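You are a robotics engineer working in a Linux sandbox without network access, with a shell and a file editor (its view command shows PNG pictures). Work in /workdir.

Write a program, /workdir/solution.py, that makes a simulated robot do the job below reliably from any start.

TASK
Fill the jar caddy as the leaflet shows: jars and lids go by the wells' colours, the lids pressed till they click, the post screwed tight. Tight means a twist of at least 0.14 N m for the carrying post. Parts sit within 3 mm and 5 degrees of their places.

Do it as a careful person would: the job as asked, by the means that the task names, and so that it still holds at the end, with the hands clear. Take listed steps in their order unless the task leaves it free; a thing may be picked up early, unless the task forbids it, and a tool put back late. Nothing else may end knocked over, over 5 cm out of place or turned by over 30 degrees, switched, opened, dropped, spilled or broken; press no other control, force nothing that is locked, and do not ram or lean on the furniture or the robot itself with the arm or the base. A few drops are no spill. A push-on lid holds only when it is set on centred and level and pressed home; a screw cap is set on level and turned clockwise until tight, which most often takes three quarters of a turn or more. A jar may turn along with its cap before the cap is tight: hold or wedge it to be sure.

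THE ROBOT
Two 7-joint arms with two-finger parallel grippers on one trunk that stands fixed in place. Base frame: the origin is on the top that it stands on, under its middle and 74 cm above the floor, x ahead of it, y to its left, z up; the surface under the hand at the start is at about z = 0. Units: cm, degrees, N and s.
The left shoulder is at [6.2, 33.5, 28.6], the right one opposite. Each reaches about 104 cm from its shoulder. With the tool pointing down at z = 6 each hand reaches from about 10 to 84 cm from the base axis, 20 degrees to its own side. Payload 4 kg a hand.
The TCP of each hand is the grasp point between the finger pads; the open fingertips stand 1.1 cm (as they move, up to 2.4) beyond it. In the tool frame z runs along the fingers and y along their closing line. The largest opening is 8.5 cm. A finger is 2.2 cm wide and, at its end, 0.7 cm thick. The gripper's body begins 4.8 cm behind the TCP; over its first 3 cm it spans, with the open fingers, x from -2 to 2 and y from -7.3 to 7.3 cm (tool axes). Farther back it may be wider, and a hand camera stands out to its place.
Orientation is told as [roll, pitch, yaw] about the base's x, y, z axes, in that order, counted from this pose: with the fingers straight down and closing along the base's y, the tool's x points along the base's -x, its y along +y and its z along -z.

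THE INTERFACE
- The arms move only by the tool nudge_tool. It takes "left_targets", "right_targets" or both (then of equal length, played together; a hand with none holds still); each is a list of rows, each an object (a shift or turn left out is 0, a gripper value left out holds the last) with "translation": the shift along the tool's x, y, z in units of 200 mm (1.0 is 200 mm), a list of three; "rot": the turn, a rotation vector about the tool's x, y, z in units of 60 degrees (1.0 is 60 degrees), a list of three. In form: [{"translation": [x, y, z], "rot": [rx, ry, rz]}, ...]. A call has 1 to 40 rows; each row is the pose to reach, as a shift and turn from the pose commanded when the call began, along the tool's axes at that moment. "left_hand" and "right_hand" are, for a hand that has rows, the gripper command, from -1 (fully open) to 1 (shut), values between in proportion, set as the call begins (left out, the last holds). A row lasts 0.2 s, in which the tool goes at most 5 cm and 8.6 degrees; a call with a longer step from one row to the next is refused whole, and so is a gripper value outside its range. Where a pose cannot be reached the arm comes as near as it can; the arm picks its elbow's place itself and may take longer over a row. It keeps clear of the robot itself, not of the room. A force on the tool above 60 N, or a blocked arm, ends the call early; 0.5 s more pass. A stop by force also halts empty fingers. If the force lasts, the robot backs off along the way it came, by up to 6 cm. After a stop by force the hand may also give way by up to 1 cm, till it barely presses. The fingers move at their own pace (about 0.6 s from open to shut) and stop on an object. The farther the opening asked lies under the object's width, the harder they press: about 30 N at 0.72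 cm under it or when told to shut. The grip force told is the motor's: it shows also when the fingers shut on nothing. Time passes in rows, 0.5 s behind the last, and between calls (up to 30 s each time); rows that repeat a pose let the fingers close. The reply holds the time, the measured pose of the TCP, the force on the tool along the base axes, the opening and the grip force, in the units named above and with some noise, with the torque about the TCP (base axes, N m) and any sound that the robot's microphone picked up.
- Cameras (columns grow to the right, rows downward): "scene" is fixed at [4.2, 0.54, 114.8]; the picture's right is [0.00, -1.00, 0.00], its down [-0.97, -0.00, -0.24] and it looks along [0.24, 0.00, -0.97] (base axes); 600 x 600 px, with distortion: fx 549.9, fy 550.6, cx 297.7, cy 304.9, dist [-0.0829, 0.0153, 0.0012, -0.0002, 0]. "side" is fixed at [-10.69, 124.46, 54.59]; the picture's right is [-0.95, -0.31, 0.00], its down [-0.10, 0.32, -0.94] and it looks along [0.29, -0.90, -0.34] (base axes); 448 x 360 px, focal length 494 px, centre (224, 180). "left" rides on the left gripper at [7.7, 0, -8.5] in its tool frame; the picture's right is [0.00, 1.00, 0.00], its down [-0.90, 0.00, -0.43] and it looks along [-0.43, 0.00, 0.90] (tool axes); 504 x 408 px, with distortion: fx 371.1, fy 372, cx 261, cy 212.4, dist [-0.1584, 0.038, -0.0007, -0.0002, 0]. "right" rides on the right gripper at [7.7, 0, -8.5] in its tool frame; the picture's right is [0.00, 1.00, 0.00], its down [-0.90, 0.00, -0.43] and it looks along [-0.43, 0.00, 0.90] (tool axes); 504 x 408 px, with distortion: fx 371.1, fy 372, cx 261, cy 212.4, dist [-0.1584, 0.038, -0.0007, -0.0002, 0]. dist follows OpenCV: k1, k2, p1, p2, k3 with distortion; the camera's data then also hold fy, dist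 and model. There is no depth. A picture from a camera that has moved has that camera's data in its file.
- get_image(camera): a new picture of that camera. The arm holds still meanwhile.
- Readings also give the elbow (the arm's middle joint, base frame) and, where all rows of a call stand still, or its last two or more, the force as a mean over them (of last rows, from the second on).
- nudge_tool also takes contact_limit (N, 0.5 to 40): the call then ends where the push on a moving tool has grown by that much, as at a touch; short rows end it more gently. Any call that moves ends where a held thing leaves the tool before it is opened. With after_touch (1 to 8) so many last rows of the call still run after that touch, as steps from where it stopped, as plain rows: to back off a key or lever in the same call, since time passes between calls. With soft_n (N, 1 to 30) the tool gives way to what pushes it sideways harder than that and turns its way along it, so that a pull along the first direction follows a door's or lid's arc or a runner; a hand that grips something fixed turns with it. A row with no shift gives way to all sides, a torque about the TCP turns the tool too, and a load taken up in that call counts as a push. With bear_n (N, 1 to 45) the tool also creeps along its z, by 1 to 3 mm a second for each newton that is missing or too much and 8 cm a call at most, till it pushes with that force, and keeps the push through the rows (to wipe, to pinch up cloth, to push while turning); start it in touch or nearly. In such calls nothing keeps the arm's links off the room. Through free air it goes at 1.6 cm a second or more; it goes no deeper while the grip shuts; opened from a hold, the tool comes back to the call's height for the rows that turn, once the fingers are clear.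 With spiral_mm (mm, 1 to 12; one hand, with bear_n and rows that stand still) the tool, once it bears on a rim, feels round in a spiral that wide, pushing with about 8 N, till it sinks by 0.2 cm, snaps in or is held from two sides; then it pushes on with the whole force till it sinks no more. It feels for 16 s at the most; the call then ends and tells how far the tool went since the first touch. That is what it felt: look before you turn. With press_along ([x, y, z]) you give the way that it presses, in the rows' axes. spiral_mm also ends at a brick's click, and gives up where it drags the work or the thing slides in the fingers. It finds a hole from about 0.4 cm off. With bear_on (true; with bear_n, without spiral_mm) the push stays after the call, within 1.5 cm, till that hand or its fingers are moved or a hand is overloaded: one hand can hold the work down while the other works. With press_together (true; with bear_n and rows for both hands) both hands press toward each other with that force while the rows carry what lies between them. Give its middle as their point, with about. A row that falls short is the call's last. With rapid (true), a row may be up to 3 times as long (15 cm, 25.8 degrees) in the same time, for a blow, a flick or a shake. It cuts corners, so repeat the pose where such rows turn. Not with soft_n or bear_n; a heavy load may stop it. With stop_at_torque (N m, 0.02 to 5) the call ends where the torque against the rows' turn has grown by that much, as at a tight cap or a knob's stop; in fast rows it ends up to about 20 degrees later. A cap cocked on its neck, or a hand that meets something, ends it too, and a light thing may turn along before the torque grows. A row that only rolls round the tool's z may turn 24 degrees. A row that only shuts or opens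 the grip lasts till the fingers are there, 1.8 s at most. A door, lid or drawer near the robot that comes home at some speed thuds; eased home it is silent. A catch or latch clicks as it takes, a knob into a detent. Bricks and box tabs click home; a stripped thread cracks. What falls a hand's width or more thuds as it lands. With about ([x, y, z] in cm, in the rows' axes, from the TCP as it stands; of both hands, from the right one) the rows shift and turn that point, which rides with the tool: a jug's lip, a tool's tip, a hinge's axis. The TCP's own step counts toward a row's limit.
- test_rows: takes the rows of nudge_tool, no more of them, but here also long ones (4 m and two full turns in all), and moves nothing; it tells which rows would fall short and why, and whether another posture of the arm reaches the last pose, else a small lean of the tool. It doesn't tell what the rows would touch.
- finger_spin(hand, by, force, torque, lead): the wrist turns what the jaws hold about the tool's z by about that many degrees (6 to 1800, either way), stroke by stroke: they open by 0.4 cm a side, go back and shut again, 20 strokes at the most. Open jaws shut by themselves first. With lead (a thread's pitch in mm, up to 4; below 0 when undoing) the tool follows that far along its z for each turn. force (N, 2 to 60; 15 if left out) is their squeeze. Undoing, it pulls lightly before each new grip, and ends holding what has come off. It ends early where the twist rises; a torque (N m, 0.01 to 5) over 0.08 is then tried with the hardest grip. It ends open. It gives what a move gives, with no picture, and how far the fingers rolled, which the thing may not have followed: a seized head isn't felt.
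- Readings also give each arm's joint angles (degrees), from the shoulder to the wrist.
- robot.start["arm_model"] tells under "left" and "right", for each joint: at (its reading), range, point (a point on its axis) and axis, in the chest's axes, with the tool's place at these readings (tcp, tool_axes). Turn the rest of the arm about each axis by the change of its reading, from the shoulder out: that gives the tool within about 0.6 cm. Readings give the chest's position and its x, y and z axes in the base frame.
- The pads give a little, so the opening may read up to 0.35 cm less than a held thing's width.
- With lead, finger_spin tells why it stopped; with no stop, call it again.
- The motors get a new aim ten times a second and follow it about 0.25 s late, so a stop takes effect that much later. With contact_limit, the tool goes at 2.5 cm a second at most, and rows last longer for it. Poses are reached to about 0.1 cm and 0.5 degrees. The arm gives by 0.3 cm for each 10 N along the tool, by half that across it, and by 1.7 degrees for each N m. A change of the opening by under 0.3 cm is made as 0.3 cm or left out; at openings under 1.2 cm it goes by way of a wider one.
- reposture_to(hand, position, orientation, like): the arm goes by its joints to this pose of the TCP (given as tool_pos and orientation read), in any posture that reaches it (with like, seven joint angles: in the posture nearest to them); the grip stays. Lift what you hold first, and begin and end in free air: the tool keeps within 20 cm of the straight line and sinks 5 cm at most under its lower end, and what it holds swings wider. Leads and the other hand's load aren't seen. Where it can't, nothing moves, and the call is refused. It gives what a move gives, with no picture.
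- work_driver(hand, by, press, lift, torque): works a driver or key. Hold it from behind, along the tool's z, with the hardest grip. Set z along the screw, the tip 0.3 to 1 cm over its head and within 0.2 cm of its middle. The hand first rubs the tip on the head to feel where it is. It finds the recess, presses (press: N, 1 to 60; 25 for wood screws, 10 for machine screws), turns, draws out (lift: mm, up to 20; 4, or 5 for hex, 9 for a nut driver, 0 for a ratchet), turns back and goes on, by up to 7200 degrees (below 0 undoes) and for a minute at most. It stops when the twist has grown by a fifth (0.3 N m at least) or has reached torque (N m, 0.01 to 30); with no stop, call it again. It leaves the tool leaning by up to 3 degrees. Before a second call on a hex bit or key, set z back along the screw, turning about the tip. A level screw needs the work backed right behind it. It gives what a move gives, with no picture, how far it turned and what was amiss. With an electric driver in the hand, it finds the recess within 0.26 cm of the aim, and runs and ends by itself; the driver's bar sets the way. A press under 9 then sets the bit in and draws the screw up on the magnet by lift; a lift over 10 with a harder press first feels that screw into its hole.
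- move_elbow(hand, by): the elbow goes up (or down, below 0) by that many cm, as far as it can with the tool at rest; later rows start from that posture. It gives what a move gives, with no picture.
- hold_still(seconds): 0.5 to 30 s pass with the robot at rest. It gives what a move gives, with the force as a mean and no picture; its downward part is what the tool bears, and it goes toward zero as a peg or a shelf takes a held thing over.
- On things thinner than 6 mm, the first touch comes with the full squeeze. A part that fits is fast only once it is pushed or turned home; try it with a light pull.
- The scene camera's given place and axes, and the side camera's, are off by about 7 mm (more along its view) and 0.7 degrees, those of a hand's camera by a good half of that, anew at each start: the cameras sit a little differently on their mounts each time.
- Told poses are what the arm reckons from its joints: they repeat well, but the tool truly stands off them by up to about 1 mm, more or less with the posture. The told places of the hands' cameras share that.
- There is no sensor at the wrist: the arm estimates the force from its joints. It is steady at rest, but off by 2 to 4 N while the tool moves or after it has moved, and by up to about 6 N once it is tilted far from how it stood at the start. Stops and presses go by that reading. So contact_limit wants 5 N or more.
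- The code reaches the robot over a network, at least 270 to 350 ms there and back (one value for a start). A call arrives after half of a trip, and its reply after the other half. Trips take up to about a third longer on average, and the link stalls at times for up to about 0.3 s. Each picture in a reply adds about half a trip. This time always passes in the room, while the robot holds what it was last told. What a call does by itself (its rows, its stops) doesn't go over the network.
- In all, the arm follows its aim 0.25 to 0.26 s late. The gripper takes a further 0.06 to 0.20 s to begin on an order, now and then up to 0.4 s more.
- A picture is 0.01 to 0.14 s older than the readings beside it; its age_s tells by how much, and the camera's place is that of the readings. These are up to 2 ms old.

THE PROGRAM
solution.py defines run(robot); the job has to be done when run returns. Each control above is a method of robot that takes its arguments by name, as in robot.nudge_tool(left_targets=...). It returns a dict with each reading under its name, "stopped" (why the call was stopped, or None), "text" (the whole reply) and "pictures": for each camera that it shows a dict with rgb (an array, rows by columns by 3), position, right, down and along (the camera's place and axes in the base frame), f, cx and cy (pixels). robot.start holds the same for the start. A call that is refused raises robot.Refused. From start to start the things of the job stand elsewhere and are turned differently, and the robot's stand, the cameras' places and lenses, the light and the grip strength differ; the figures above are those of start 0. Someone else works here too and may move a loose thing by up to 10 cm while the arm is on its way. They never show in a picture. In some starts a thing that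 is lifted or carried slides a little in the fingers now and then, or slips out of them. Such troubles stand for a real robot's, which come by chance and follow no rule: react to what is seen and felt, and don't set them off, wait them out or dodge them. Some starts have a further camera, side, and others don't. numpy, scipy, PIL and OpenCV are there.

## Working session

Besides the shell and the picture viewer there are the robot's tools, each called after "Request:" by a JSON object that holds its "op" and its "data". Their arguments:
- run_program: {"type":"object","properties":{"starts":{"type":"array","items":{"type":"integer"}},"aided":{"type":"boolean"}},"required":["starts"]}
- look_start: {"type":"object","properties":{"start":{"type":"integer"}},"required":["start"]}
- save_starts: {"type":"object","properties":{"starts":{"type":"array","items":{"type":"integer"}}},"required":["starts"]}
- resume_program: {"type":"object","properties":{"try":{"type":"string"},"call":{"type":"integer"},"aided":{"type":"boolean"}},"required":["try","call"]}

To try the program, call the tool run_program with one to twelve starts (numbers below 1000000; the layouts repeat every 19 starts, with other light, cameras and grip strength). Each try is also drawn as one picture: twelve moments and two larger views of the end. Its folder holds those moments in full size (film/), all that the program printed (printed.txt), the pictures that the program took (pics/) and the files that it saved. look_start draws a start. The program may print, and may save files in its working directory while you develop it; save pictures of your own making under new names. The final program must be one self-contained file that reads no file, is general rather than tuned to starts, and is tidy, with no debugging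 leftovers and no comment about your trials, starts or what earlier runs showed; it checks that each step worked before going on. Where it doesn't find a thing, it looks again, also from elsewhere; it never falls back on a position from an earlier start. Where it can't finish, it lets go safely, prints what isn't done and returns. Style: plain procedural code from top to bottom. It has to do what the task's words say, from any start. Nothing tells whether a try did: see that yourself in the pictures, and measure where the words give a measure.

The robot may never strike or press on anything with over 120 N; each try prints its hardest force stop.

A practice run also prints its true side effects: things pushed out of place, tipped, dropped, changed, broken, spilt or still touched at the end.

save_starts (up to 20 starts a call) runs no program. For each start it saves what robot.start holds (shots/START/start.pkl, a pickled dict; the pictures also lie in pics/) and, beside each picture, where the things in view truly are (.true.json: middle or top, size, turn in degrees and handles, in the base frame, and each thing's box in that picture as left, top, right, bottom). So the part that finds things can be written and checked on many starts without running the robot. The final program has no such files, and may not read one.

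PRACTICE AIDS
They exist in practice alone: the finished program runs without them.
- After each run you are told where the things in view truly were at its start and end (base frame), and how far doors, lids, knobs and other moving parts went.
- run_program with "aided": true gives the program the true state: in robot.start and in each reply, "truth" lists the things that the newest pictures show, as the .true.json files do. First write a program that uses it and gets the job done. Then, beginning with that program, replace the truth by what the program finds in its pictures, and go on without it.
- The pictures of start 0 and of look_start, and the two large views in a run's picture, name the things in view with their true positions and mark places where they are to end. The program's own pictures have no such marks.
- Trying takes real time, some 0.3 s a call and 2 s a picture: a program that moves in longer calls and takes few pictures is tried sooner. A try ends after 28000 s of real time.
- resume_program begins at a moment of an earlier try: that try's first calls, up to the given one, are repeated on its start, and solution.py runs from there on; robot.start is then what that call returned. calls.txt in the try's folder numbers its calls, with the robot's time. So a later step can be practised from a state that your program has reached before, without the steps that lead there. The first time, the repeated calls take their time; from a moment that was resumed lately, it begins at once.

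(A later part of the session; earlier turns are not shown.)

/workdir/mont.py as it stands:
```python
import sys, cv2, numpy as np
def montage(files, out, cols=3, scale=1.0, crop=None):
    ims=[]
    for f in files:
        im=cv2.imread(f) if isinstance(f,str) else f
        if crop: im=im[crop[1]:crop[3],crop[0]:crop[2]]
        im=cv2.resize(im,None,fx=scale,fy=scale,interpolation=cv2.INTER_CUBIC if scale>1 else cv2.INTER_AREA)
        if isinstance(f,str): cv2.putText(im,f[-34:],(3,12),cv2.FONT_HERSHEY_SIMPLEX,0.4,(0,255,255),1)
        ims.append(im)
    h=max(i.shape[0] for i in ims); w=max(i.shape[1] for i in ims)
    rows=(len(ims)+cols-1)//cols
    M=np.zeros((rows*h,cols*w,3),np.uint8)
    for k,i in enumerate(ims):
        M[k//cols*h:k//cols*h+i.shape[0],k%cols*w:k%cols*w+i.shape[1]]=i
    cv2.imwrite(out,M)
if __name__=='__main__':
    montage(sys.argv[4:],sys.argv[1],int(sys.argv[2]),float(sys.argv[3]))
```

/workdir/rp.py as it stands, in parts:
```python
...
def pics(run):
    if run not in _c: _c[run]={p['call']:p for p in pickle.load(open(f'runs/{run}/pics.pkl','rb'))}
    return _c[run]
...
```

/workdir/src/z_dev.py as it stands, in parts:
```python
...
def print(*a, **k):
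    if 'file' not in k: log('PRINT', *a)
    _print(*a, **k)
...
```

Request:
{"op": "resume_program", "data": {"try": "015_start2", "call": 801, "aided": true}}

```text
start 2: the program ran to its end; ended at 2698 s after 126 calls; force stops 0; side effects: none; picture: runs/020_start2/film.png
truly, at the start (base frame, cm): jar caddy middle [36.5, 7.5, 2.3], turned -90.0 degrees; caper jar middle [40.3, 49.0, 3.8], turned 92.0 degrees; pistachio jar middle [47.9, 38.6, 3.8], turned 56.0 degrees; lemon zest jar middle [26.3, 48.6, 3.8], turned -58.0 degrees; chilli jar middle [33.7, 23.0, 3.6], turned -89.0 degrees; garlic jar middle [19.6, 37.8, 3.0], turned 95.0 degrees; pepper jar middle [47.7, 25.5, 3.8], turned 121.0 degrees; salt jar middle [39.5, 35.7, 3.8], turned 14.0 degrees; cumin jar middle [28.0, 28.7, 3.8], turned -90.0 degrees; teal lid middle [37.0, -30.7, 1.6], turned 90.0 degrees; green lid middle [28.0, -30.7, 1.6], turned 90.0 degrees; yellow lid middle [47.2, -20.4, 1.6], turned 163.0 degrees; red lid middle [27.0, -10.6, 1.6], turned -168.0 degrees; purple lid middle [46.0, -13.7, 1.6], turned 90.0 degrees; black lid middle [39.0, -14.0, 1.6], turned 160.0 degrees; blue lid middle [16.8, -19.5, 0.8], turned 141.0 degrees
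truly, at the end (base frame, cm): jar caddy middle [36.0, 6.8, 2.3], turned -90.0 degrees; caper jar middle [40.1, 16.4, 4.3], turned 59.0 degrees; pistachio jar middle [40.1, 10.0, 4.3], turned -1.0 degrees; lemon zest jar middle [40.1, 3.7, 4.3], turned -161.0 degrees; chilli jar middle [40.1, -2.8, 4.3], turned -81.0 degrees; garlic jar middle [31.8, 16.4, 4.3], turned -11.0 degrees; pepper jar middle [31.9, 10.1, 4.3], turned 89.0 degrees; salt jar middle [32.0, 3.7, 4.3], turned -79.0 degrees; cumin jar middle [31.9, -2.8, 4.3], turned -163.0 degrees; teal lid middle [40.1, 16.4, 7.1], turned -136.0 degrees; green lid middle [40.1, 10.0, 7.1], turned -164.0 degrees; yellow lid middle [40.1, 3.7, 7.1], turned -177.0 degrees; red lid middle [40.1, -2.8, 7.1], turned -148.0 degrees; purple lid middle [31.8, 16.4, 7.1], turned 75.0 degrees; black lid middle [31.9, 10.1, 7.1], turned -171.0 degrees; blue lid middle [32.0, 3.7, 7.1], turned -165.0 degrees
The caddy is filled.
```

```bash
cd /workdir; cut -c1-220 runs/020_start2/log.txt; python - <<'E'
from rp import *
run='020_start2'
for name in ('pepper jar','salt jar','jar caddy'):
    last=None
    for c,d in pics(run).items():
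        t=d['truth'].get(name)
        if t and (t['centre'],t['tilt'])!=last: print(name,c,t['centre'],t['tilt'],t['yaw']); last=(t['centre'],t['tilt'])
E
```

```text
0 2219.7   carry from [36.14  6.8  21.34]
3 2223.3   held z 19.6 [-0.04  0.    0.02] 0.1 w 3.43 
5 2229.9   feel 0.05 True [-0.2, 1.6, 1.3]
14 2261.0   caddy 0.95 [ 0.   -0.    0.02]
14 2261.0   TOP blue lid [-0.81 -0.76  1.84] err [ 0.83  0.73 -0.25] tilt 0/11
18 2275.9   feel -0.28 True [0.1, -0.5, 1.8]
19 2278.7    nudge_tool {'bear_n': 15} None None [31.97, 3.41, 10.3] [-3.7, -1.0, 15.3]  
20 2279.8    nudge_tool {} None stopped in row 3 (left hand): the held thing left the tool; the commanded pose is now the measured one [32.0, 3.64, 14.22] [-0.2, -0.3, 0.2]  
20 2279.8   TOP black lid [-0.35 -0.72  1.84] err [ 0.41  0.63 -0.25] tilt 0/8
24 2288.8   feel -0.26 False [-1.0, 0.2, 3.5]
25 2292.1    nudge_tool {'bear_n': 15} None None [32.19, 9.82, 10.29] [-1.9, -2.1, 17.5]  
26 2293.4    nudge_tool {} None stopped in row 3 (left hand): the held thing left the tool; the commanded pose is now the measured one [32.0, 10.11, 14.17] [0.3, -0.2, 0.9]  
26 2293.4   inspected
33 2320.4   caddy 0.95 [-0.02  0.    0.02]
33 2320.4   inspected
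33 2320.4 PLAN teal lid left -12 final from [22.09  7.55  0.  ] [0. 0. 1.] room 1.1/6.7 1.2
36 2331.8   track teal lid 0.91 [0.06 0.1  1.6 ] err [0.04 0.05 0.  ] tilt 180/180
36 2331.8 PLAN teal lid left 146 to [36.07 28.85  3.08] [-0.71 -0.71  0.  ] from [22.14  7.65  1.6 ] [ 0.  0. -1.] room 0.9/6.7 1.9
39 2340.9   track teal lid 0.82 [-0.05 -0.04  0.  ] err [-0.01  0.01  0.  ] tilt 180/180
43 2349.0   carry from [22.06  7.01  2.88]
46 2360.5   held z 14.6 [ 0.03  0.   -0.05] 2.8 w 4.51 err [ 0.1   0.07 -0.02] tilt 93/91
48 2367.4   feel -0.01 True [-0.3, 3.0, 0.4]
50 2371.4 PLAN teal lid right 58 to [38.5  35.78  0.8 ] [0. 0. 1.] from [36.05 28.81  3.08] [-0.71 -0.71  0.  ] room 1.8/6.7 1.1
54 2387.5   track teal lid 0.88 [-0.26 -0.08  0.  ] err [ 0.02 -0.13 -0.02] tilt 90/90
58 2396.0   carry from [34.1  26.97  4.41]
61 2405.0   held z 15.7 [0.02 0.   0.06] 0.3 w 4.51 err [-0.04 -0.01  0.14] tilt 0/1
63 2412.3   feel 0.12 True [-1.6, -1.1, 1.1]
65 2416.5 PLAN teal lid left -22 final from [38.52 35.77  0.8 ] [0. 0. 1.] room 1.1/6.7 0.6
71 2429.3   track teal lid 0.88 [ 0.17 -0.02  0.  ] err [0.09 0.05 0.  ] tilt 0/0
75 2437.2   carry from [39.01 35.79  3.62]
78 2442.9   held z 12.6 [-0.09  0.   -0.12] 0.6 w 4.48 err [-0.15 -0.16  0.19] tilt 0/0
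78 2442.9   caddy 0.78 [-0.06 -0.01  0.02]
80 2447.8   feel 1.01 True [-0.8, 0.2, 1.2]
81 2465.2    nudge_tool {'bear_n': 10, 'spiral_mm': 4} None None [39.7, 16.01, 9.16] [0.2, 3.2, 8.4]  
85 2475.1   feel 0.09 True [-0.2, 0.1, 1.0]
86 2477.5    nudge_tool {'bear_n': 45} snap None [40.23, 16.3, 10.23] [-7.8, 3.1, 43.3]  
97 2505.2   caddy 0.95 [ 0.08  0.01 -0.05]
97 2505.2   inspected
97 2505.2 PLAN post left 0 final from [ 35.44 -16.69   0.8 ] [0. 0. 1.] room 9.3/5.6 4.1
100 2515.2   track post 1.29 [ 0.14 -0.09  0.  ] 
104 2522.7   carry from [ 35.6  -16.79  11.51]
107 2527.0   held z 21.1 [ 0.02  0.   -0.04] 0.1 w 3.43 
107 2527.0   caddy 0.88 [-0.02  0.01 -0.  ]
109 2533.7   feel 0.06 True [-1.0, -0.3, 1.3]
110 2598.5    finger_spin {'hand': 'left', 'by': 1800, 'force': 20, 'torque': 0.25, 'lead': 1.25} None None [35.95, 6.89, 13.98] [-0.2, -0.1, -0.2] [0.21, -0.19, 0.07] 940.0
111 2651.9    finger_spin {'hand': 'left', 'by': 1800, 'force': 20, 'torque': 0.25, 'lead': 1.25} None the twist at the wrist rose to the torque asked for [35.95, 6.82, 13.86] [-0.1, 1.0, 0.5] [-0.14, 0.03, -0.15] 476.0
115 2660.4   feel 0.08 True [-0.2, -0.6, 1.8]
124 2686.9   caddy 0.95 [-0.    0.01 -0.1 ]
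124 2686.9   inspected
125 2698.1 PRINT The caddy is filled.
125 2698.1 END cpu 38
pepper jar 3 [31.8, 9.7, 4.6] 8 90.0
pepper jar 29 [31.9, 10.1, 4.3] 0 89.0
salt jar 3 [31.6, 3.3, 4.6] 11 -78.0
salt jar 29 [32.0, 3.6, 4.3] 0 -79.0
salt jar 120 [32.0, 3.7, 4.3] 0 -79.0
jar caddy 3 [36.0, 6.8, 2.3] 0 -90.0
```

```bash
cd /workdir && ls && wc -l src/* && cat build.py
```

```text
build.py
cal0.npy
cal0.py
cal1.pkl
cal1.py
clean.py
col1.pkl
col1.py
cover.py
dl.py
ed.py
kin.py
leaf.py
leaf2.py
lg.py
m.py
m1.py
m2.py
mont.py
pics
resume.py
room.pkl
rp.py
runs
shots
solution.py
src
start0
sv.py
t1.py
t10.py
t2.py
t3.py
t4.py
t5.py
t6.py
t7.py
t8.py
t9.py
u1.py
u2.py
u3.py
u4.py
u5.py
u6.py
u7.py
u8.py
v
w1.py
w10.py
w2.py
w3.py
w4.py
w5.py
w6.py
w7.py
w8.py
w9.py
world.pkl
x1.py
x2.py
x3.py
x4.py
x5.py
x6.py
x7.py
x8.py
x9.py
xlib.py
  193 src/a_base.py
   58 src/arm0.py
  641 src/b_vision.py
  275 src/c_plan.py
  262 src/d_move.py
  358 src/e_task.py
   65 src/z_dev.py
   21 src/z_drop.py
 1873 total
import sys,glob
parts=sorted(glob.glob('/workdir/src/[a-y]_*.py'))
text=''.join(open(p).read() for p in parts).rstrip()+'\n'
open('/workdir/clean.py','w').write(text)
if len(sys.argv)>1:
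    open('/workdir/solution.py','w').write(text+''.join(open('/workdir/src/'+a).read() for a in sys.argv[1:] if a!='final'))
```

```bash
cd /workdir && cat src/e_task.py
```

```text
# ---------------------------------------------------------------- the steps

def shun(hand, position, axes):
    STATE['shunned'].append((hand, position, axes))


def pick_up(part, plan):
    """Looks at a part and takes it. Tells whether it did, which it doesn't if the look calls for a new plan."""
    hand, grip, pick = plan['hand'], plan['grip'], plan['pick']
    take_turn(hand)
    try:
        set_fingers(hand, pick['opening'])
        travel(hand, drawn_back(pick['position'], pick['axes']), pick['axes'])
    except Trouble:
        shun(hand, pick['position'], pick['axes'])
        raise
    check_parts([take_picture(hand)], part)
    if any(other['foot'] is None and other['searches'] == 0 for other in PARTS.values()) or part['foot'] is None:
        return False
    position, axes = holding_pose(grip, part['foot'], part['axis'], pick['axes'])
    if (np.linalg.norm(position - pick['position']) > 1.5 or angle_between(axes[:, 2], pick['axes'][:, 2]) > 15
            or grip_clearance(part, grip, position, axes, pick['opening']) < min(pick['room'] - .15, .3)):
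        return False
    way = [drawn_back(position, axes), position - 6.5 * axes[:, 2], position]
    if not can_move(hand, way, axes):
        shun(hand, position, axes)
        raise Trouble(f"the {part['name']} can't be reached that way")
    move(hand, way[:2], axes)
    move(hand, way[2:], axes, contact_limit=7)
    if np.linalg.norm(tool_pose(hand)[0] - position) > .35:
        shun(hand, position, axes)
        raise Trouble(f"the fingers met something on the way to the {part['name']}")
    set_fingers(hand, 0)
    if abs(opening_of(hand) - grip['width']) > .45:
        set_fingers(hand, pick['opening'])
        raise Trouble(f"the fingers didn't get hold of the {part['name']}")
    STATE['held'] = dict(hand=hand, part=part, grip=dict(grip))
    part['searches'] = 0
    return True


def measure_grip(picture):
    """Measures how the held part sits between the fingers; it may have slid down or turned."""
    hand, part, grip = holding()
    position, axes = tool_pose(hand)
    views, closing = views_of(part, [picture], mark_of(part)), axes[:, 1]
    across, down, _ = frame_about(closing, np.cross(closing, UP)).T
    freedom = np.array([[*.04 * across, 0, 0, 0], [*.25 * down, 0, 0, 0], [*.1 * closing, 0, 0, 0], [0, 0, 0, *.1 * closing]])

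    def poses(rows):
        turned = Rotation.from_rotvec(rows[:, 2:] * closing).apply(part['axis'])
        return mark_of(part) + rows[:, :2] @ [across, down] - SHAPES[part['kind']]['mark'] * turned, turned

    guesses = np.random.default_rng(0).normal(size=(600, 3)) * [.2, .7, .25]
    slid = climb(lambda rows: match_score(part, views, *poses(rows)) - .15 * rows[:, 0] ** 2, guesses,
                 np.array([.1, .3, .1]), count=120)[0]
    starts = np.array([(0, sunk, turn) for sunk in (0, slid[1]) for turn in (0, -.2, .2, -.42, .42, -.7, .7)] + [slid])
    matches = [judge_pose(part, views, foot, axis, freedom, resting=False) for foot, axis in zip(*poses(starts))]
    counts = np.array([len(part_outline(part, foot, axis, picture['eye'])[0]) for _, foot, axis in matches])
    merits = np.array([match[0] for match in matches]) * np.sqrt(counts / counts[0]) + .07 * (starts == 0).all(1)
    sure, foot, axis = matches[merits.argmax()]
    if sure > (.55 if merits.argmax() else .4):
        grip.update(foot=grip['foot'] + (foot - part['foot']) @ axes * [1, 0, 1], axis=axis @ axes)
        part.update(foot=position + axes @ grip['foot'], axis=axis)


def check_colour(picture):
    """Makes sure, seen from close by, that the held part isn't another one of its kind."""
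    part = STATE['held']['part']
    views = views_of(part, [picture], mark_of(part))
    likeness = {other['name']: part_scores(other, views, part['foot'][None], part['axis'][None])[0, 0]
                for other in PARTS.values() if other['kind'] == part['kind'] and not other['placed']}
    best = PARTS[max(likeness, key=likeness.get)]
    if likeness[best['name']] > max(.35, 2 * likeness[part['name']]):
        for key in ('foot', 'axis', 'last'):
            best[key], part[key] = part[key], best[key]
        STATE['held']['part'] = best
        raise Trouble(f"that was the {best['name']}, not the {part['name']}")


def let_go(opening):
    hand = STATE['held']['hand']
    STATE['held'] = None
    set_fingers(hand, opening)


def draw_back(hand):
    move(hand, [drawn_back(*tool_pose(hand))])


def carry_over(plan):
    """Carries the held part over its place and looks at both. Gives the tool's pose that puts it there."""
    hand, part, grip = holding()
    refound = False
    for _ in range(4):
        put = plan['put']
        try:
            carry(put['position'], put['axes'])
        except Trouble:
            if STATE['held']:
                shun(hand, put['position'], put['axes'])
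            raise
        picture = take_picture(hand)
        measure_grip(picture)
        if plan['final']:
            check_colour(picture)
            if not follow_caddy([picture]) and not refound:
                refind_caddy()
                take_turn(hand)
                refound = True
            plan['foot'] = seat_of(part)
        position, axes = holding_pose(grip, plan['foot'], plan['axis'], put['axes'])
        here, turn = tool_pose(hand)
        if np.linalg.norm((position - here)[:2]) < 2.5 and np.trace(axes.T @ turn) > 2.97:
            return position, axes
        plan['put'] = best_stance(part, hand, grip, plan['foot'], plan['axis'], PUT_SLACKS, .1)
        if not plan['put']:
            break
    raise Trouble(f"the {part['name']} can't be put there as it is held")


def lower_to(hand, position, axes, height):
    """Brings the tool over a pose at the height that it has, and then down to this height above the pose."""
    move(hand, [np.r_[position[:2], tool_pose(hand)[0][2]], position + height * UP], axes)


def set_down(plan):
    """Sets the held part down in the open."""
    hand, part, _ = holding()
    position, axes = carry_over(plan)
    lower_to(hand, position, axes, 3)
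    if not feel_down(hand, position, axes, 1.2, 6)[1]:
        feel_down(hand, position - UP, axes, .3, 6)
    let_go(plan['put']['opening'] + .5)
    part.update(foot=np.r_[part['foot'][:2], plan['foot'][2]], axis=plan['axis'])
    draw_back(hand)


def set_in(plan):
    """Sets the held part into its well, on its jar or on the stud, and feels that it has gone in."""
    hand, part, _ = holding()
    entry = ENTRIES[part['kind']]
    for _ in range(3):
        position, axes = carry_over(plan)
        lower_to(hand, position, axes, entry + 1.5)
        above, touched = feel_down(hand, position, axes, entry + .4, 8)
        if .55 * entry < above < entry + .6:
            command('nudge_tool', **{f'{hand}_targets': [{}] * 3}, bear_n=10, spiral_mm=4)
            above = tool_pose(hand)[0][2] - position[2]
        if touched and above <= .55 * entry or 'snap' in STATE['heard']:
            return
        move(hand, [tool_pose(hand)[0] + .5 * UP])
        if move(hand, [tool_pose(hand)[0] + 2.5 * UP], contact_limit=6)['stopped'] and part['kind'] == 'post':
            feel_down(hand, position + above * UP, axes, .3, 6)   # it hangs on the thread, so it is on after all
            return
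    raise Trouble(f"the {part['name']} didn't go in")


def press_lid(lid, hand):
    """Presses a lid that lies on its jar with the shut fingertips till it clicks."""
    position, axes = tool_pose(hand)
    axes = frame_about(-UP, axes[:, 0])
    top = seat_of(lid) + (LID_HEIGHT + finger_tip(0)) * UP
    move(hand, [position + 3 * UP, top + 1.2 * UP], axes)
    set_fingers(hand, 0)
    for depth in (0, .25, .45):
        if 'snap' not in STATE['heard']:
            feel_down(hand, top, axes, .5, 8)
            command('nudge_tool', **{f'{hand}_targets': [{}] * 8}, bear_n=45)
        if 'snap' not in STATE['heard'] and depth:
            move(hand, [tool_pose(hand)[0] - depth * UP] * 4)
        move(hand, [top + 1.2 * UP])
    move(hand, [raised(top)])
    lid['fast'] = 'snap' in STATE['heard']
    if not lid['fast']:
        lid['placed'] = False
        raise Trouble(f"the {lid['name']} didn't click")


def screw_post(post, hand):
    """Turns the post, held on the stud by its knob, till it is tight, and feels that it has gone all the way down."""
    held, start = STATE['held'], tool_pose(hand)[0]
    tight = any('torque asked' in str(command('finger_spin', hand=hand, by=1800, force=20, torque=POST_TWIST,
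                                              lead=POST_PITCH_MM)['stopped']) for _ in range(3))
    let_go(6)
    axes = tool_pose(hand)[1]
    top = np.r_[start[:2], CADDY_TOP + POST_LENGTH + finger_tip(0)]
    move(hand, [top + 1.8 * UP])
    set_fingers(hand, 0)
    above, touched = feel_down(hand, top, axes, .9, 6)
    move(hand, [top + 1.8 * UP])
    if tight and touched and above < .35:
        post.update(foot=seat_of(post), axis=UP, placed=True, fast=True)
        return draw_back(hand)
    set_fingers(hand, 6)
    move(hand, [start], contact_limit=7)
    command('finger_spin', hand=hand, by=-1800, force=20, torque=2 * POST_TWIST, lead=-POST_PITCH_MM)
    set_fingers(hand, 0)
    STATE['held'] = held
    raise Trouble("the post didn't screw down")


def plan_or_make_room(part):
    """Gives the next move: of the part itself, or of a neighbour that is in the way."""
    plan = next_move(part, .45) or next_move(part, .2)
    loose = [other for other in PARTS.values() if other is not part and other['foot'] is not None
             and not other['placed'] and other['name'] not in STATE['moved']]
    for other in sorted(loose, key=lambda other: solid_distance(part, mark_of(other)))[:3]:
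        aside = not plan and solid_distance(part, mark_of(other)) < 7 and next_move(other, .2, first_stage=1)
        if aside:
            return other, aside
    plan = plan or next_move(part, -.35) or next_move(part, -.8)
    if not plan:
        lose(part)
        raise Trouble(f"there is no way to take the {part['name']}")
    return part, plan


def advance(part):
    """Takes one step toward having a part in its place and fast."""
    search_missing(part)
    if part['foot'] is None:
        raise Trouble(f"the {part['name']} wasn't found")
    mover, plan = plan_or_make_room(part)
    if not pick_up(mover, plan):
        return
    if not plan['final']:
        STATE['moved'].append(mover['name'])
        return set_down(plan)
    STATE['heard'] = ''
    set_in(plan)
    if part['kind'] == 'post':
        return screw_post(part, plan['hand'])
    let_go(plan['put']['opening'])
    part.update(foot=seat_of(part), axis=UP, placed=True)
    if part['kind'] == 'lid':
        return press_lid(part, plan['hand'])
    draw_back(plan['hand'])
    part['fast'] = True


def put_aside():
    """Sets down what is held, standing if it can be, at the nearest free place that the hand reaches."""
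    hand, part, grip = holding()
    for axes in ([UP], lying_axes(part['kind']), [-UP]):
        for foot, axis in free_places(part, axes):
            put = best_stance(part, hand, grip, foot, axis, PUT_SLACKS, 0)
            if put:
                return set_down(dict(put=put, foot=foot, axis=axis, final=False))
    put_down_here()


def put_down_here():
    """Lowers what is held till it touches something, and lets go of it."""
    hand, part, grip = holding()
    move(hand, [tool_pose(hand)[0] * [1, 1, 0] + 2 * UP], contact_limit=6)
    let_go(grip['width'] + 1.5)
    lose(part)


def recover():
    """Brings the hands back into free air, empty, after a step that failed."""
    for unload in [put_aside] * 3 + [put_down_here] * 2:
        try:
            if STATE['held']:
                unload()
            for hand in HANDS:
                if tool_pose(hand)[0][2] < HOVER_HEIGHT - 1:
                    draw_back(hand)
            return
        except Trouble as trouble:
            print(trouble)


def attempt(step, *arguments):
    """Runs a step. Where it fails, says why and recovers. Tells whether it went well."""
    try:
        step(*arguments)
        return True
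    except (Trouble, ValueError) as trouble:
        print(trouble)
        recover()
        return False


def finish(part):
    """Works on a part till it is fast in its place, or till too much has gone wrong."""
    STATE.update(shunned=[], moved=[])
    part['searches'] = troubles = 0
    for _ in range(30):
        given_up = troubles > 11 or part['foot'] is None and part['searches'] >= MOST_SEARCHES
        if part['fast'] or given_up or STATE['held']:
            return
        troubles += not attempt(advance, part)


def straighten(part, top):
    """Bears on the top of a jar that stands askew in its well, or on its lid, and draws it over the well's middle."""
    fingertips = dict(foot=finger_tip(2) * UP, axis=-UP, width=2)
    stances = {hand: best_stance(part, hand, fingertips, top, UP, (0,), .3) for hand in HANDS}
    if not any(stances.values()):
        raise Trouble(f"the {part['name']} stands askew, out of reach")
    hand = min(filter(stances.get, HANDS), key=lambda hand: stances[hand]['cost'])
    position, axes = stances[hand]['position'], stances[hand]['axes']
    take_turn(hand)
    set_fingers(hand, 2)
    travel(hand, raised(position), axes)
    move(hand, [position + 1.5 * UP])
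    feel_down(hand, position, axes, 1.2, 6)
    way = np.linspace(0, 1, 6)[:, None] * (part['foot'] - top) * [1, 1, 0]
    move(hand, tool_pose(hand)[0] + np.vstack([way, way[[-1] * 4]]), bear_n=15)
    draw_back(hand)


def inspect_caddy(parts):
    """Looks whether the parts that were put in are in their places, and whether the jars stand straight."""
    pictures = refind_caddy()
    for part in parts:
        if part['fast']:
            foot = part['foot'] - (part['kind'] == 'post') * (SEATS['post'] - CADDY_TOP) * UP
            views = views_of(part, pictures, mark_of(part))
            if len(views) > 1 and part_scores(part, views, foot[None], UP[None])[0, 0] < .15:
                print(f"the {part['name']} isn't in its place")
                lose(part)
    for colour in COLOURS:
        jar, lid = PARTS[f'{colour} jar'], PARTS[f'{colour} lid']
        if jar['fast']:
            part = lid if lid['fast'] else jar
            top = top_of(part, pictures)
            jar['askew'] = np.linalg.norm((top - part['foot'])[:2]) > .45
            if jar['askew']:
                straighten(part, top)


def fill_with(kind):
    """Puts in all parts of one kind, in the leaflet's order, and checks them."""
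    parts = [part for part in PARTS.values() if part['kind'] == kind
             and (kind != 'lid' or PARTS[f"{part['colour']} jar"]['fast'])]
    for turn in range(4):
        for part in parts:
            finish(part)
        attempt(inspect_caddy, parts)
        if (turn or all(part['fast'] for part in parts)) and not any(part['askew'] for part in PARTS.values()):
            return


def run(robot):
    STATE.update(robot=robot, readings=dict(robot.start), heard='', held=None, parked=set(), shunned=[], moved=[],
                 mount={hand: np.zeros(6) for hand in HANDS}, white={})
    ROOM.clear()
    list_parts()
    if attempt(survey) or attempt(survey):
        for kind in SHAPES:
            fill_with(kind)
    for hand in HANDS:
        attempt(park, hand)
    undone = [name for name, part in PARTS.items() if not part['fast'] or part['askew']]
    print('Not done: ' + ', '.join(undone) if undone else 'The caddy is filled.')
```

```bash
cd /workdir && cat src/d_move.py && cat src/a_base.py
```

```text
# ---------------------------------------------------------------- moving

def command(control, **arguments):
    """Calls one of the robot's controls, and keeps track of the readings, the sounds and what is held."""
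    robot = STATE['robot']
    try:
        reply = getattr(robot, control)(**arguments)
    except robot.Refused as refusal:
        raise Refusal(f'{control} was refused: {refusal}')
    STATE['readings'].update(reply)
    STATE['heard'] += str(reply.get('heard', ''))
    held = STATE['held']
    if held:
        position, axes = tool_pose(held['hand'])
        held['part'].update(foot=position + axes @ held['grip']['foot'], axis=axes @ held['grip']['axis'])
        if opening_of(held['hand']) < held['grip']['width'] - .85:
            STATE['held'] = None
            lose(held['part'])
            raise Trouble(f"the {held['part']['name']} slipped out")
    return reply


def lose(part):
    part.update(last=mark_of(part), foot=None, axis=None, placed=False, fast=False, askew=False)


def take_picture(hand):
    return prepare_picture(command('get_image', camera=hand)['pictures'][hand], hand, opening_of(hand))


def rows_through(hand, places, axes=None):
    """Rows that take the tool through the places, turning it to axes on the way to the first."""
    start, start_axes = tool_pose(hand)
    turn = np.zeros(3) if axes is None else Rotation.from_matrix(start_axes.T @ axes).as_rotvec(degrees=True)
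    rows, last = [], start
    for place in places:
        count = 1 + int(max(np.linalg.norm(place - last) / 3, 0 if rows else np.linalg.norm(turn) / 6))
        shares = np.arange(1, count + 1) / count
        rows += [{'translation': ((last + share * (place - last) - start) @ start_axes / 20).tolist(),
                  'rot': (turn * (1 if rows else share) / 60).tolist()} for share in shares]
        last = place
    return rows


def move(hand, places, axes=None, **options):
    return command('nudge_tool', **{f'{hand}_targets': rows_through(hand, places, axes)}, **options)


def can_move(hand, places, axes):
    return 'fall short' not in command('test_rows', **{f'{hand}_targets': rows_through(hand, places, axes)})['text']


def set_fingers(hand, opening):
    command('nudge_tool', **{f'{hand}_targets': [{}] * 4, f'{hand}_hand': max(1 - 2 * opening / 8.5, -1)})


def feel_down(hand, position, axes, slow_from, limit):
    """Lowers the tool till it touches, slowly near position. Gives how far above position it ends, and if it touched."""
    heights = np.arange(slow_from, -.6, -.12)
    stopped = move(hand, position + heights[:, None] * UP, axes, contact_limit=limit)['stopped']
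    above = tool_pose(hand)[0][2] - position[2]
    return above, bool(stopped) or above > heights[-1] + .25


def swing(hand, position, axes, joints):
    """Takes an arm by its joints to a pose; where that is refused, the tool goes the same way by rows."""
    angles = Rotation.from_matrix(axes @ TOOL_DOWN).as_euler('xyz', degrees=True)
    try:
        command('reposture_to', hand=hand, position=position.tolist(), orientation=angles.tolist(),
                like=(joints * JOINT_SIGNS[hand]).tolist())
    except Refusal:
        way = np.linspace(joints_of(hand), joints, 2 + int(abs(joints - joints_of(hand)).max() / 35))[1:]
        for place, turn in zip(*arm_chain(hand, way)[2:]):
            if not can_move(hand, [place], turn) or move(hand, [place], turn)['stopped']:
                break
    reached, reached_axes = tool_pose(hand)
    if np.linalg.norm(reached - position) > 1.5 or np.trace(axes.T @ reached_axes) < 2.95:
        raise Trouble(f"the {hand} arm didn't get there")


def travel(hand, position, axes, enough=2.5):
    """Takes a hand to a pose through free air, higher up if the direct way is too tight."""
    start, start_axes = tool_pose(hand)
    routes = []
    for shift in ((0, 0, 0), (0, 0, 6), (-5, 0, 10), (0, 0, 16), (-10, 0, 16), (6, 0, 12)):
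        poses = [(start + shift, start_axes), (position + shift, axes)] * any(shift) + [(position, axes)]
        route = [(place, turn, joints_for(hand, place, turn)) for place, turn in poses]
        if route[-1][2] is None:
            raise Trouble('a pose is out of reach')
        route = [stop for stop in route if stop[2] is not None]
        routes.append((path_clearance(hand, [joints_of(hand)] + [stop[2] for stop in route]) - .1 * len(route), route))
        if routes[-1][0] > enough:
            break
    room, route = max(routes, key=lambda route: route[0])
    if room < min(0, path_clearance(hand, [joints_of(hand)] * 2) - .8):
        raise Trouble('there is no free way')
    STATE['parked'].discard(hand)
    for stop in route:
        swing(hand, *stop)


def carry(position, axes):
    """Lifts the held part no higher than the way needs, and takes it over the pose at which it is to be put."""
    hand, part, _ = holding()
    poses = [tool_pose(hand), (position + 3.5 * UP, axes)]
    for height in np.arange(CARRY_HEIGHTS[part['kind']], 16, 1.5):
        ends = [(place + UP * max(height - place[2] - (load_points() @ turn[2]).min(), 0), turn) for place, turn in poses]
        joints = [joints_for(hand, *end) for end in ends]
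        if all(angles is not None for angles in joints) and path_clearance(hand, joints) > 1.5:
            break
    move(hand, [ends[0][0]])
    travel(hand, *ends[1], enough=1)


def park(hand):
    if hand not in STATE['parked']:
        travel(hand, np.array([30., 55 * HANDS[hand], 32]), tool_axes(170 * HANDS[hand]))
        STATE['parked'].add(hand)


def take_turn(hand):
    park(other_hand(hand))


# ---------------------------------------------------------------- looking round

def view_from(hand, eye, axes):
    """A picture from a place of the camera; none if the hand can't get there."""
    if not holds(hand) and opening_of(hand) < 8:
        set_fingers(hand, 8.5)
    held = STATE['held']
    try:
        travel(hand, eye - axes @ CAMERA_AT, axes)
    except Trouble:
        if STATE['held'] is not held:
            raise
        return []
    return [take_picture(hand)]


def look_round(point, distance, count):
    """Pictures of a point from several sides, taken with the nearer hand as far as it reaches."""
    pictures, yaws = [], []
    for hand in sorted(HANDS, key=lambda hand: abs(np.linalg.norm(SHOULDERS[hand] - point) - 45) + 99 * holds(hand)):
        way = point - SHOULDERS[hand]
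        for turn in (70, 290, 180, 120, 240, 30, 330):
            yaw = np.degrees(np.arctan2(way[1], way[0])) + HANDS[hand] * turn
            axes = tool_axes(yaw, 3)
            eye = point - distance * axes @ CAMERA_ALONG + 3 * axes[:, 0]
            joints = joints_for(hand, eye - axes @ CAMERA_AT, axes)
            fresh = all(abs((yaw - used + 180) % 360 - 180) > 35 for used in yaws)
            if len(pictures) < count and fresh and joints is not None:
                take_turn(hand)
                if path_clearance(hand, [joints] * 2) > 3:
                    pictures += view_from(hand, eye, axes)
                    yaws.append(yaw)
    return pictures


def sweep(hand, places, turn=0):
    """Pictures from a list of places, with the hand turned on by turn at each."""
    take_turn(hand)
    side = HANDS[hand]
    return [picture for (x, y, z), yaw, pitch in places
            for picture in view_from(hand, np.array([x, side * y, z], float), tool_axes(side * (yaw + turn), pitch))]


def calibration_views(hand):
    """Close pictures of the caddy from four sides, each with the caddy in another part of the field."""
    take_turn(hand)
    middle = np.array([*ROOM['caddy'][:2], CADDY_TOP - .8])
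    way, pictures = middle - SHOULDERS[hand], []
    for turn, pitch, distance, aside in ((65, 12, 25, 5), (150, -5, 24, -5), (210, 15, 27, 5), (295, -5, 23, -4)):
        axes = tool_axes(np.degrees(np.arctan2(way[1], way[0])) + HANDS[hand] * turn, pitch)
        pictures += view_from(hand, middle + axes @ ([-3, aside, 0] - distance * CAMERA_ALONG), axes)
    return pictures


def survey():
    """Looks over the whole table, finds all that is on it and learns how the hands' cameras sit."""
    for hand in sorted(HANDS, key=lambda hand: -HANDS[hand] * tool_pose(hand)[0][1]):
        park(hand)
    pictures = []
    for hand in HANDS:
        pictures += sweep(hand, SURVEY)
        STATE['white'][hand] = find_white([picture for picture in pictures if picture['hand'] == hand])
    central = [picture for picture in pictures if abs(picture['eye'][1]) < 20]
    for hand in HANDS:
        if not find_caddy(central):
            central += sweep(hand, WIDER_SURVEY)
    if 'caddy' not in ROOM:
        raise Trouble("the caddy wasn't found")
    find_furniture(pictures)
    close = calibration_views('right') + calibration_views('left')
    if fit_caddy(close + central[::2], (.8, .6, .4, .25, .15, .15), calibrate=True) < .55:
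        refind_caddy()
        close = calibration_views('right') + calibration_views('left')
        fit_caddy(close, (.8, .6, .4, .25, .15, .15), calibrate=True)
    find_furniture(pictures)
    find_parts(pictures, .45)


def refind_caddy():
    """Seeks the caddy round where it was. Gives the pictures that show it."""
    for distance in (34, 42):
        pictures = look_round(np.array([*ROOM['caddy'][:2], CADDY_TOP]), distance, 3)
        if pictures and (follow_caddy(pictures) or find_caddy(pictures) and follow_caddy(pictures, (.8, .6, .4))):
            return pictures
    raise Trouble("the caddy wasn't found again")


def follow_caddy(pictures, reaches=(.45,)):
    """Measures the caddy's pose anew, and with it that of the parts in it. Tells whether it was where expected."""
    before = ROOM['caddy']
    seat_placed_parts()
    found = fit_caddy(pictures, (*reaches, .3, .15, .15)) > .5
    if not found:
        ROOM['caddy'] = before
    seat_placed_parts()
    return found


def seat_placed_parts():
    for part in PARTS.values():
        if part['placed']:
            part['foot'] = seat_of(part)


def check_parts(pictures, sought=None):
    """Checks that the loose parts in view are where they were, and measures the sought one closely."""
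    for part in sorted(PARTS.values(), key=lambda part: part is not sought):
        if part['foot'] is None or part['placed'] or STATE['held'] and STATE['held']['part'] is part:
            continue
        if part is not sought:
            showing = [picture for picture in pictures if share_in_view(part, picture) > .85]
            colour, outline = part_scores(part, views_of(part, showing, mark_of(part)), part['foot'][None], part['axis'][None])
            if not showing or colour[0] > .3 and outline[0] > .15:
                continue
        sure, foot, axis = track_part(part, pictures)
        if sure > .45:
            part.update(foot=foot, axis=axis)
        elif part is sought or sure < .25:
            lose(part)


def search_missing(wanted):
    """Seeks the parts whose place isn't known: round where they were, then all over the table, then farther out.
    For the wanted one, all that is done once more from other angles."""
    for part in PARTS.values():
        while part['foot'] is None and part['searches'] < (MOST_SEARCHES if part is wanted else 2):
            again, scope = divmod(part['searches'], 3) if part['last'] is not None else (part['searches'], 2)
            if scope == 0:
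                pictures = look_round(part['last'] * [1, 1, 0], 38 - 8 * again, 3 + 2 * again)
                follow_caddy(pictures)
            else:
                places = SURVEY if scope == 1 else SURVEY + WIDER_SURVEY
                pictures = [picture for hand in HANDS for picture in sweep(hand, places, -35 * again)]
            check_parts(pictures)
            part['searches'] += 1
            find_parts(pictures, .55 if part['searches'] == 1 else .42)


"""Fills the jar caddy: the jars, then the lids, then the carrying post.

Lengths are in cm, angles in degrees and forces in N. Every part is a body of
revolution, whose pose is the middle of its foot and the direction of its axis.
"""
from functools import cache

import cv2
import numpy as np
from scipy.optimize import least_squares, linear_sum_assignment
from scipy.spatial.transform import Rotation

# The leaflet's order, for the jars and again for the lids.
COLOURS = ('red', 'yellow', 'green', 'teal', 'orange', 'blue', 'black', 'purple')
FILLINGS = dict(zip(COLOURS, ('chilli', 'lemon', 'herb', 'herb', 'cumin', 'pale', 'black', 'pale')))
# Hue, its spread, and the saturations between which a paint begins to count.
PAINTS = {
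    'red': (0, 20, .24, .42), 'yellow': (53, 13, .36, .52), 'green': (106, 22, .14, .30),
    'teal': (180, 26, .14, .30), 'orange': (28, 14, .34, .47), 'blue': (225, 20, .18, .34),
    'purple': (272, 24, .13, .28), 'chilli': (2, 20, .08, .25), 'lemon': (56, 15, .12, .30),
    'herb': (72, 26, .07, .20), 'cumin': (32, 15, .10, .25), 'wood': (30, 15, .17, .30),
    'any': (0, 1e4, .14, .28)}

# solids: cylinders (from, to, radius) along the axis, for keeping clear.
# faces: cones (from, radius, to, radius, paint, weight), for recognising.
# rims: circles (station, radius, paint, side on which the body lies, what ends there).
# sides: cones (from, radius, to, radius, paint) whose flanks show as edges.
# mark: the station of the patch of colour that catches the eye; heights: where that patch is sought.
# plain: the match that a part in plain sight reaches.
SHAPES = {
    'jar': dict(
        solids=[(0, 6, 2.1)], plain=.75, mark=3.4, heights=(2.2, 3.2, 4.2, 5.4, 6.6),
        faces=[(2.4, 2.12, 4.4, 2.12, 'own', 3), (.45, 1.88, 2.3, 1.88, 'filling', .5),
               (4.6, 1.85, 5.5, 1.6, 'filling', .5), (5.5, 1.6, 5.5, 0, 'filling', 1),
               (.45, 0, .45, 1.88, 'filling', 1)],
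        rims=[(2.4, 2.12, 'own', 1, 'band'), (4.4, 2.12, 'own', -1, 'band'),
              (5.5, 1.6, 'filling', -1, 'sunk'),
              (6, 1.7, 'filling', -1, 'mouth'), (.45, 1.88, 'filling', 1, 'body')],
        sides=[(2.6, 2.12, 4.25, 2.12, 'own'), (.7, 1.88, 2.1, 1.88, 'filling')]),
    'lid': dict(
        solids=[(0, 1.6, 2.3)], plain=.9, mark=.8, heights=(1.2, 2.2, 3.2, 4.4, 6, 8),
        faces=[(0, 2.26, 1.5, 2.26, 'own', 1), (1.6, 2.2, 1.6, 0, 'own', 1), (0, 0, 0, 2.2, 'own', 1)],
        rims=[(.05, 2.26, 'own', 1, 'body'), (1.48, 2.25, 'own', -1, 'body'), (0, 1.93, 'own', 1, 'hole'),
              (1.48, 2.25, 'own', -1, 'bevel'), (1.6, 2.12, 'own', -1, 'bevel')],
        sides=[(.2, 2.27, 1.3, 2.27, 'own')]),
    'post': dict(
        solids=[(0, 1.7, 1.1), (1.7, 8.4, .6), (8.4, 11.2, 1.7)], plain=.58, mark=10, heights=(1.7, 2.6, 5, 8, 11, 14),
        faces=[(8.4, .65, 9.2, 1.7, 'own', 1), (9.2, 1.7, 10.9, 1.7, 'own', 1), (10.9, 1.7, 11.15, 1.45, 'own', 1),
               (11.15, 1.45, 11.15, 0, 'own', 1), (0, 1.1, 1.5, 1.1, 'metal', 1.5), (2, .6, 8.3, .6, 'metal', 1.5)],
        rims=[(0, 1.1, 'metal', 1, 'body'), (1.5, 1.1, 'metal', -1, 'disc'), (8.4, .65, 'own', 1, 'body'),
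              (9.2, 1.7, 'own', 1, 'body'), (10.9, 1.7, 'own', -1, 'body'), (11.15, 1.45, 'own', -1, 'body')],
        sides=[(.2, 1.1, 1.3, 1.1, 'metal'), (2.4, .6, 5.1, .6, 'metal'), (5.4, .6, 8, .6, 'metal'),
               (9.4, 1.7, 10.7, 1.7, 'own')])}

CADDY_HALF, CADDY_TOP, STUD_TOP, RING_RADIUS, WELL_RADIUS = (13.2, 7.4), 3.1, 4.5, 2.79, 2.2
WELLS = np.array([(x, y, CADDY_TOP) for y in (4.1, -4.1) for x in (9.6, 3.2, -3.2, -9.6)])
SEATS = {'jar': 1.3, 'lid': 6.35, 'post': 3.6}   # the height of a part's foot when it has been set in
ENTRIES = {'jar': 1.8, 'lid': .95, 'post': .9}   # how far a part sinks to there from where it meets the rim
CARRY_HEIGHTS = {'jar': 8.3, 'lid': 4.3, 'post': 4.3}   # the least height at which a part is carried
LID_HEIGHT, POST_LENGTH, POST_PITCH_MM, POST_TWIST = 1.6, 11.15, 1.25, .25
MAT_HALF, MAT_TOP, MAT_PIN = (13.85, 12.95), .8, (9, -8.5)
LEAFLET_HALF, LEAFLET_LENGTH, LEAFLET_SLOPE = 21, 30.2, np.array([.5, 0, .866])
SILL_BEHIND, SILL_TOP, WALL_BEHIND = 14, 21, 20   # from the leaflet's foot

HANDS = {'left': 1, 'right': -1}
SHOULDERS = {hand: np.array([6, 33 * side, 28.58]) for hand, side in HANDS.items()}
JOINT_SIGNS = {'left': np.array([-1, 1, 1, 1, 1, 1, 1]), 'right': np.array([1, 1, -1, 1, -1, 1, -1])}
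JOINT_LIMITS = np.array([175, 126, 175, 145, 175, 117, 175])
UPPER_ARM, FOREARM, WRIST_TO_TCP = 42.08, 31.44, 30.95
CAMERA_AT, CAMERA_ALONG = np.array([7.7, 0, -8.5]), np.array([-.4315, 0, .9021])
TOOL_DOWN = np.diag([-1., 1., -1.])
UP = np.array([0., 0., 1.])
SLIDING = np.eye(6)[[0, 1, 5]]   # the shifts and the turn of a thing that stays on the ground
HOVER_HEIGHT = 17
MOST_SEARCHES = 6
# By how much the fingers open wider than a part: to take it, to take it from a tight place, and to let go.
PICK_SLACKS, TIGHT_SLACKS, PUT_SLACKS = (2.2, 1.5, .9), (.9, .5), (1.2, .7)

# Places of the left hand's camera with the hand's yaw and pitch; the right hand mirrors them.
SURVEY = [((24, 56, 38), 195, 8), ((36, 62, 40), 265, 5), ((56, 50, 42), 195, 10), ((54, 16, 42), 170, 5),
          ((24, 15, 38), 170, 6), ((33, 6, 40), 90, 0), ((44, 36, 40), 75, 3), ((36, 12, 38), 15, 0)]
WIDER_SURVEY = [((42, 0, 44), 0, -5), ((44, 40, 44), 80, -12), ((26, 8, 42), 130, 10), ((22, 66, 42), 200, 5),
                ((30, 72, 42), 290, 0), ((42, 52, 44), 100, 0)]

STATE = {}   # the robot, its last readings, the cameras' corrections
ROOM = {}    # poses (x, y, yaw) of the caddy, the mats and the leaflet; the wells' colours
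PARTS = {}   # the jars, the lids and the post, by name


class Trouble(Exception):
    """A step didn't work out."""


class Refusal(Trouble):
    """The robot refused a call, and nothing moved."""


# ---------------------------------------------------------------- geometry

def unit(v):
    return v / (np.linalg.norm(v, axis=-1, keepdims=True) + 1e-12)


def dot(a, b):
    return (a * b).sum(-1)


def angle_between(a, b):
    return np.degrees(np.arccos(np.clip(dot(a, b), -1, 1)))


def circle(count):
    angles = np.linspace(0, 2 * np.pi, count, endpoint=False)
    return np.stack([np.cos(angles), np.sin(angles), 0 * angles], -1)


def frame_about(axis, toward=(.6, .48, .64)):
    """Three axes as columns: the third is axis, the first points to toward as well as it can."""
    toward = np.asarray(toward) + [1e-6, 2e-6, 0]
    first = unit(toward - dot(toward, axis)[..., None] * axis)
    return np.stack([first, np.cross(axis, first), axis], -1)


def from_flat(pose, local):
    """Points of a thing that stands at (x, y, yaw), in the base frame."""
    x, y, yaw = np.moveaxis(np.asarray(pose, float)[..., None], -2, 0)
    c, s = np.cos(np.radians(yaw)), np.sin(np.radians(yaw))
    a, b, z = np.atleast_2d(local).T
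    return np.stack([x + c * a - s * b, y + s * a + c * b, z + 0 * x], -1)


def to_flat(pose, points):
    c, s = np.cos(np.radians(pose[2])), np.sin(np.radians(pose[2]))
    return (points - [pose[0], pose[1], 0]) @ np.array([[c, -s, 0], [s, c, 0], [0, 0, 1]])


def inside_by(pose, half, points):
    """How far points lie within a rectangle's outline; below 0 outside it."""
    return (half - abs(to_flat(pose, points)[..., :2])).min(-1)


def ground_height(points):
    """The height at which a part would rest: on the table, a mat, the caddy, in a well or on what fills the well."""
    height = np.zeros(points.shape[:-1])
    for mat in ROOM.get('mats', []):
        height[inside_by(mat, MAT_HALF, points) > 0] = MAT_TOP
    if 'caddy' in ROOM:
        over = inside_by(ROOM['caddy'], CADDY_HALF, points) > 0
        levels = np.array([SEATS['lid'] + LID_HEIGHT * PARTS[f'{colour} lid']['placed']
                           if PARTS[f'{colour} jar']['placed'] else SEATS['jar'] for colour in ROOM['wells']])
        to_wells = np.linalg.norm(to_flat(ROOM['caddy'], points[over])[:, None, :2] - WELLS[:, :2], axis=-1)
        height[over] = np.where(to_wells.min(1) < WELL_RADIUS + .3, levels[to_wells.argmin(1)], CADDY_TOP)
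    return height


def layout_middle():
    return np.mean([pose[1] for pose in ROOM['mats'] + [ROOM['caddy']]])


def rim_points(kind, foot, axis, count=12):
    """Points round both ends of each of a part's cylinders."""
    local = np.concatenate([radius * circle(count) + station * UP
                            for low, high, radius in SHAPES[kind]['solids'] for station in (low, high)])
    return foot[..., None, :] + local @ np.swapaxes(frame_about(axis), -1, -2)


def mark_of(part):
    return part['foot'] + SHAPES[part['kind']]['mark'] * part['axis']


def finger_tip(opening):
    """How far the fingertips stand beyond the TCP; they swing on an arc."""
    return np.sqrt(5.7 ** 2 - (opening / 2 - .6) ** 2) - 3.3


def box_points(low, high, step):
    counts = [int(np.ceil((b - a) / step)) + 1 for a, b in zip(low, high)]
    grid = np.stack(np.meshgrid(*map(np.linspace, low, high, counts)), -1).reshape(-1, 3)
    return grid[np.isclose(grid, low).any(1) | np.isclose(grid, high).any(1)]


def finger_pieces(opening):
    """Pad, finger, knuckle and outer link of both fingers, as points in the tool's axes."""
    y, tip = opening / 2, finger_tip(opening)
    pieces = [box_points((-1.1, y, tip - 3.75), (1.1, y + .75, tip), .75),
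              box_points((-.8, y + .7, tip - 4), (.8, y + 1.25, tip - .6), .9),
              np.concatenate([box_points((-1.5, y + .5, z), (1.5, y + 1.3 + 1.8 * k, z + .01), 1)
                              for k, z in ((0, tip - 3.4), (.5, tip - 4.1), (1, tip - 4.8))]),
              np.concatenate([box_points((-1.9, 0, z), (1.9, y + 3.1 + k * (3.9 - y) * .85, z + .01), 1.3)
                              for k, z in ((0, min(tip - 5.8, -4.8)), (.5, -6), (1, -7.5), (1, -9))])]
    return pieces + [piece * [1, -1, 1] for piece in pieces]
```

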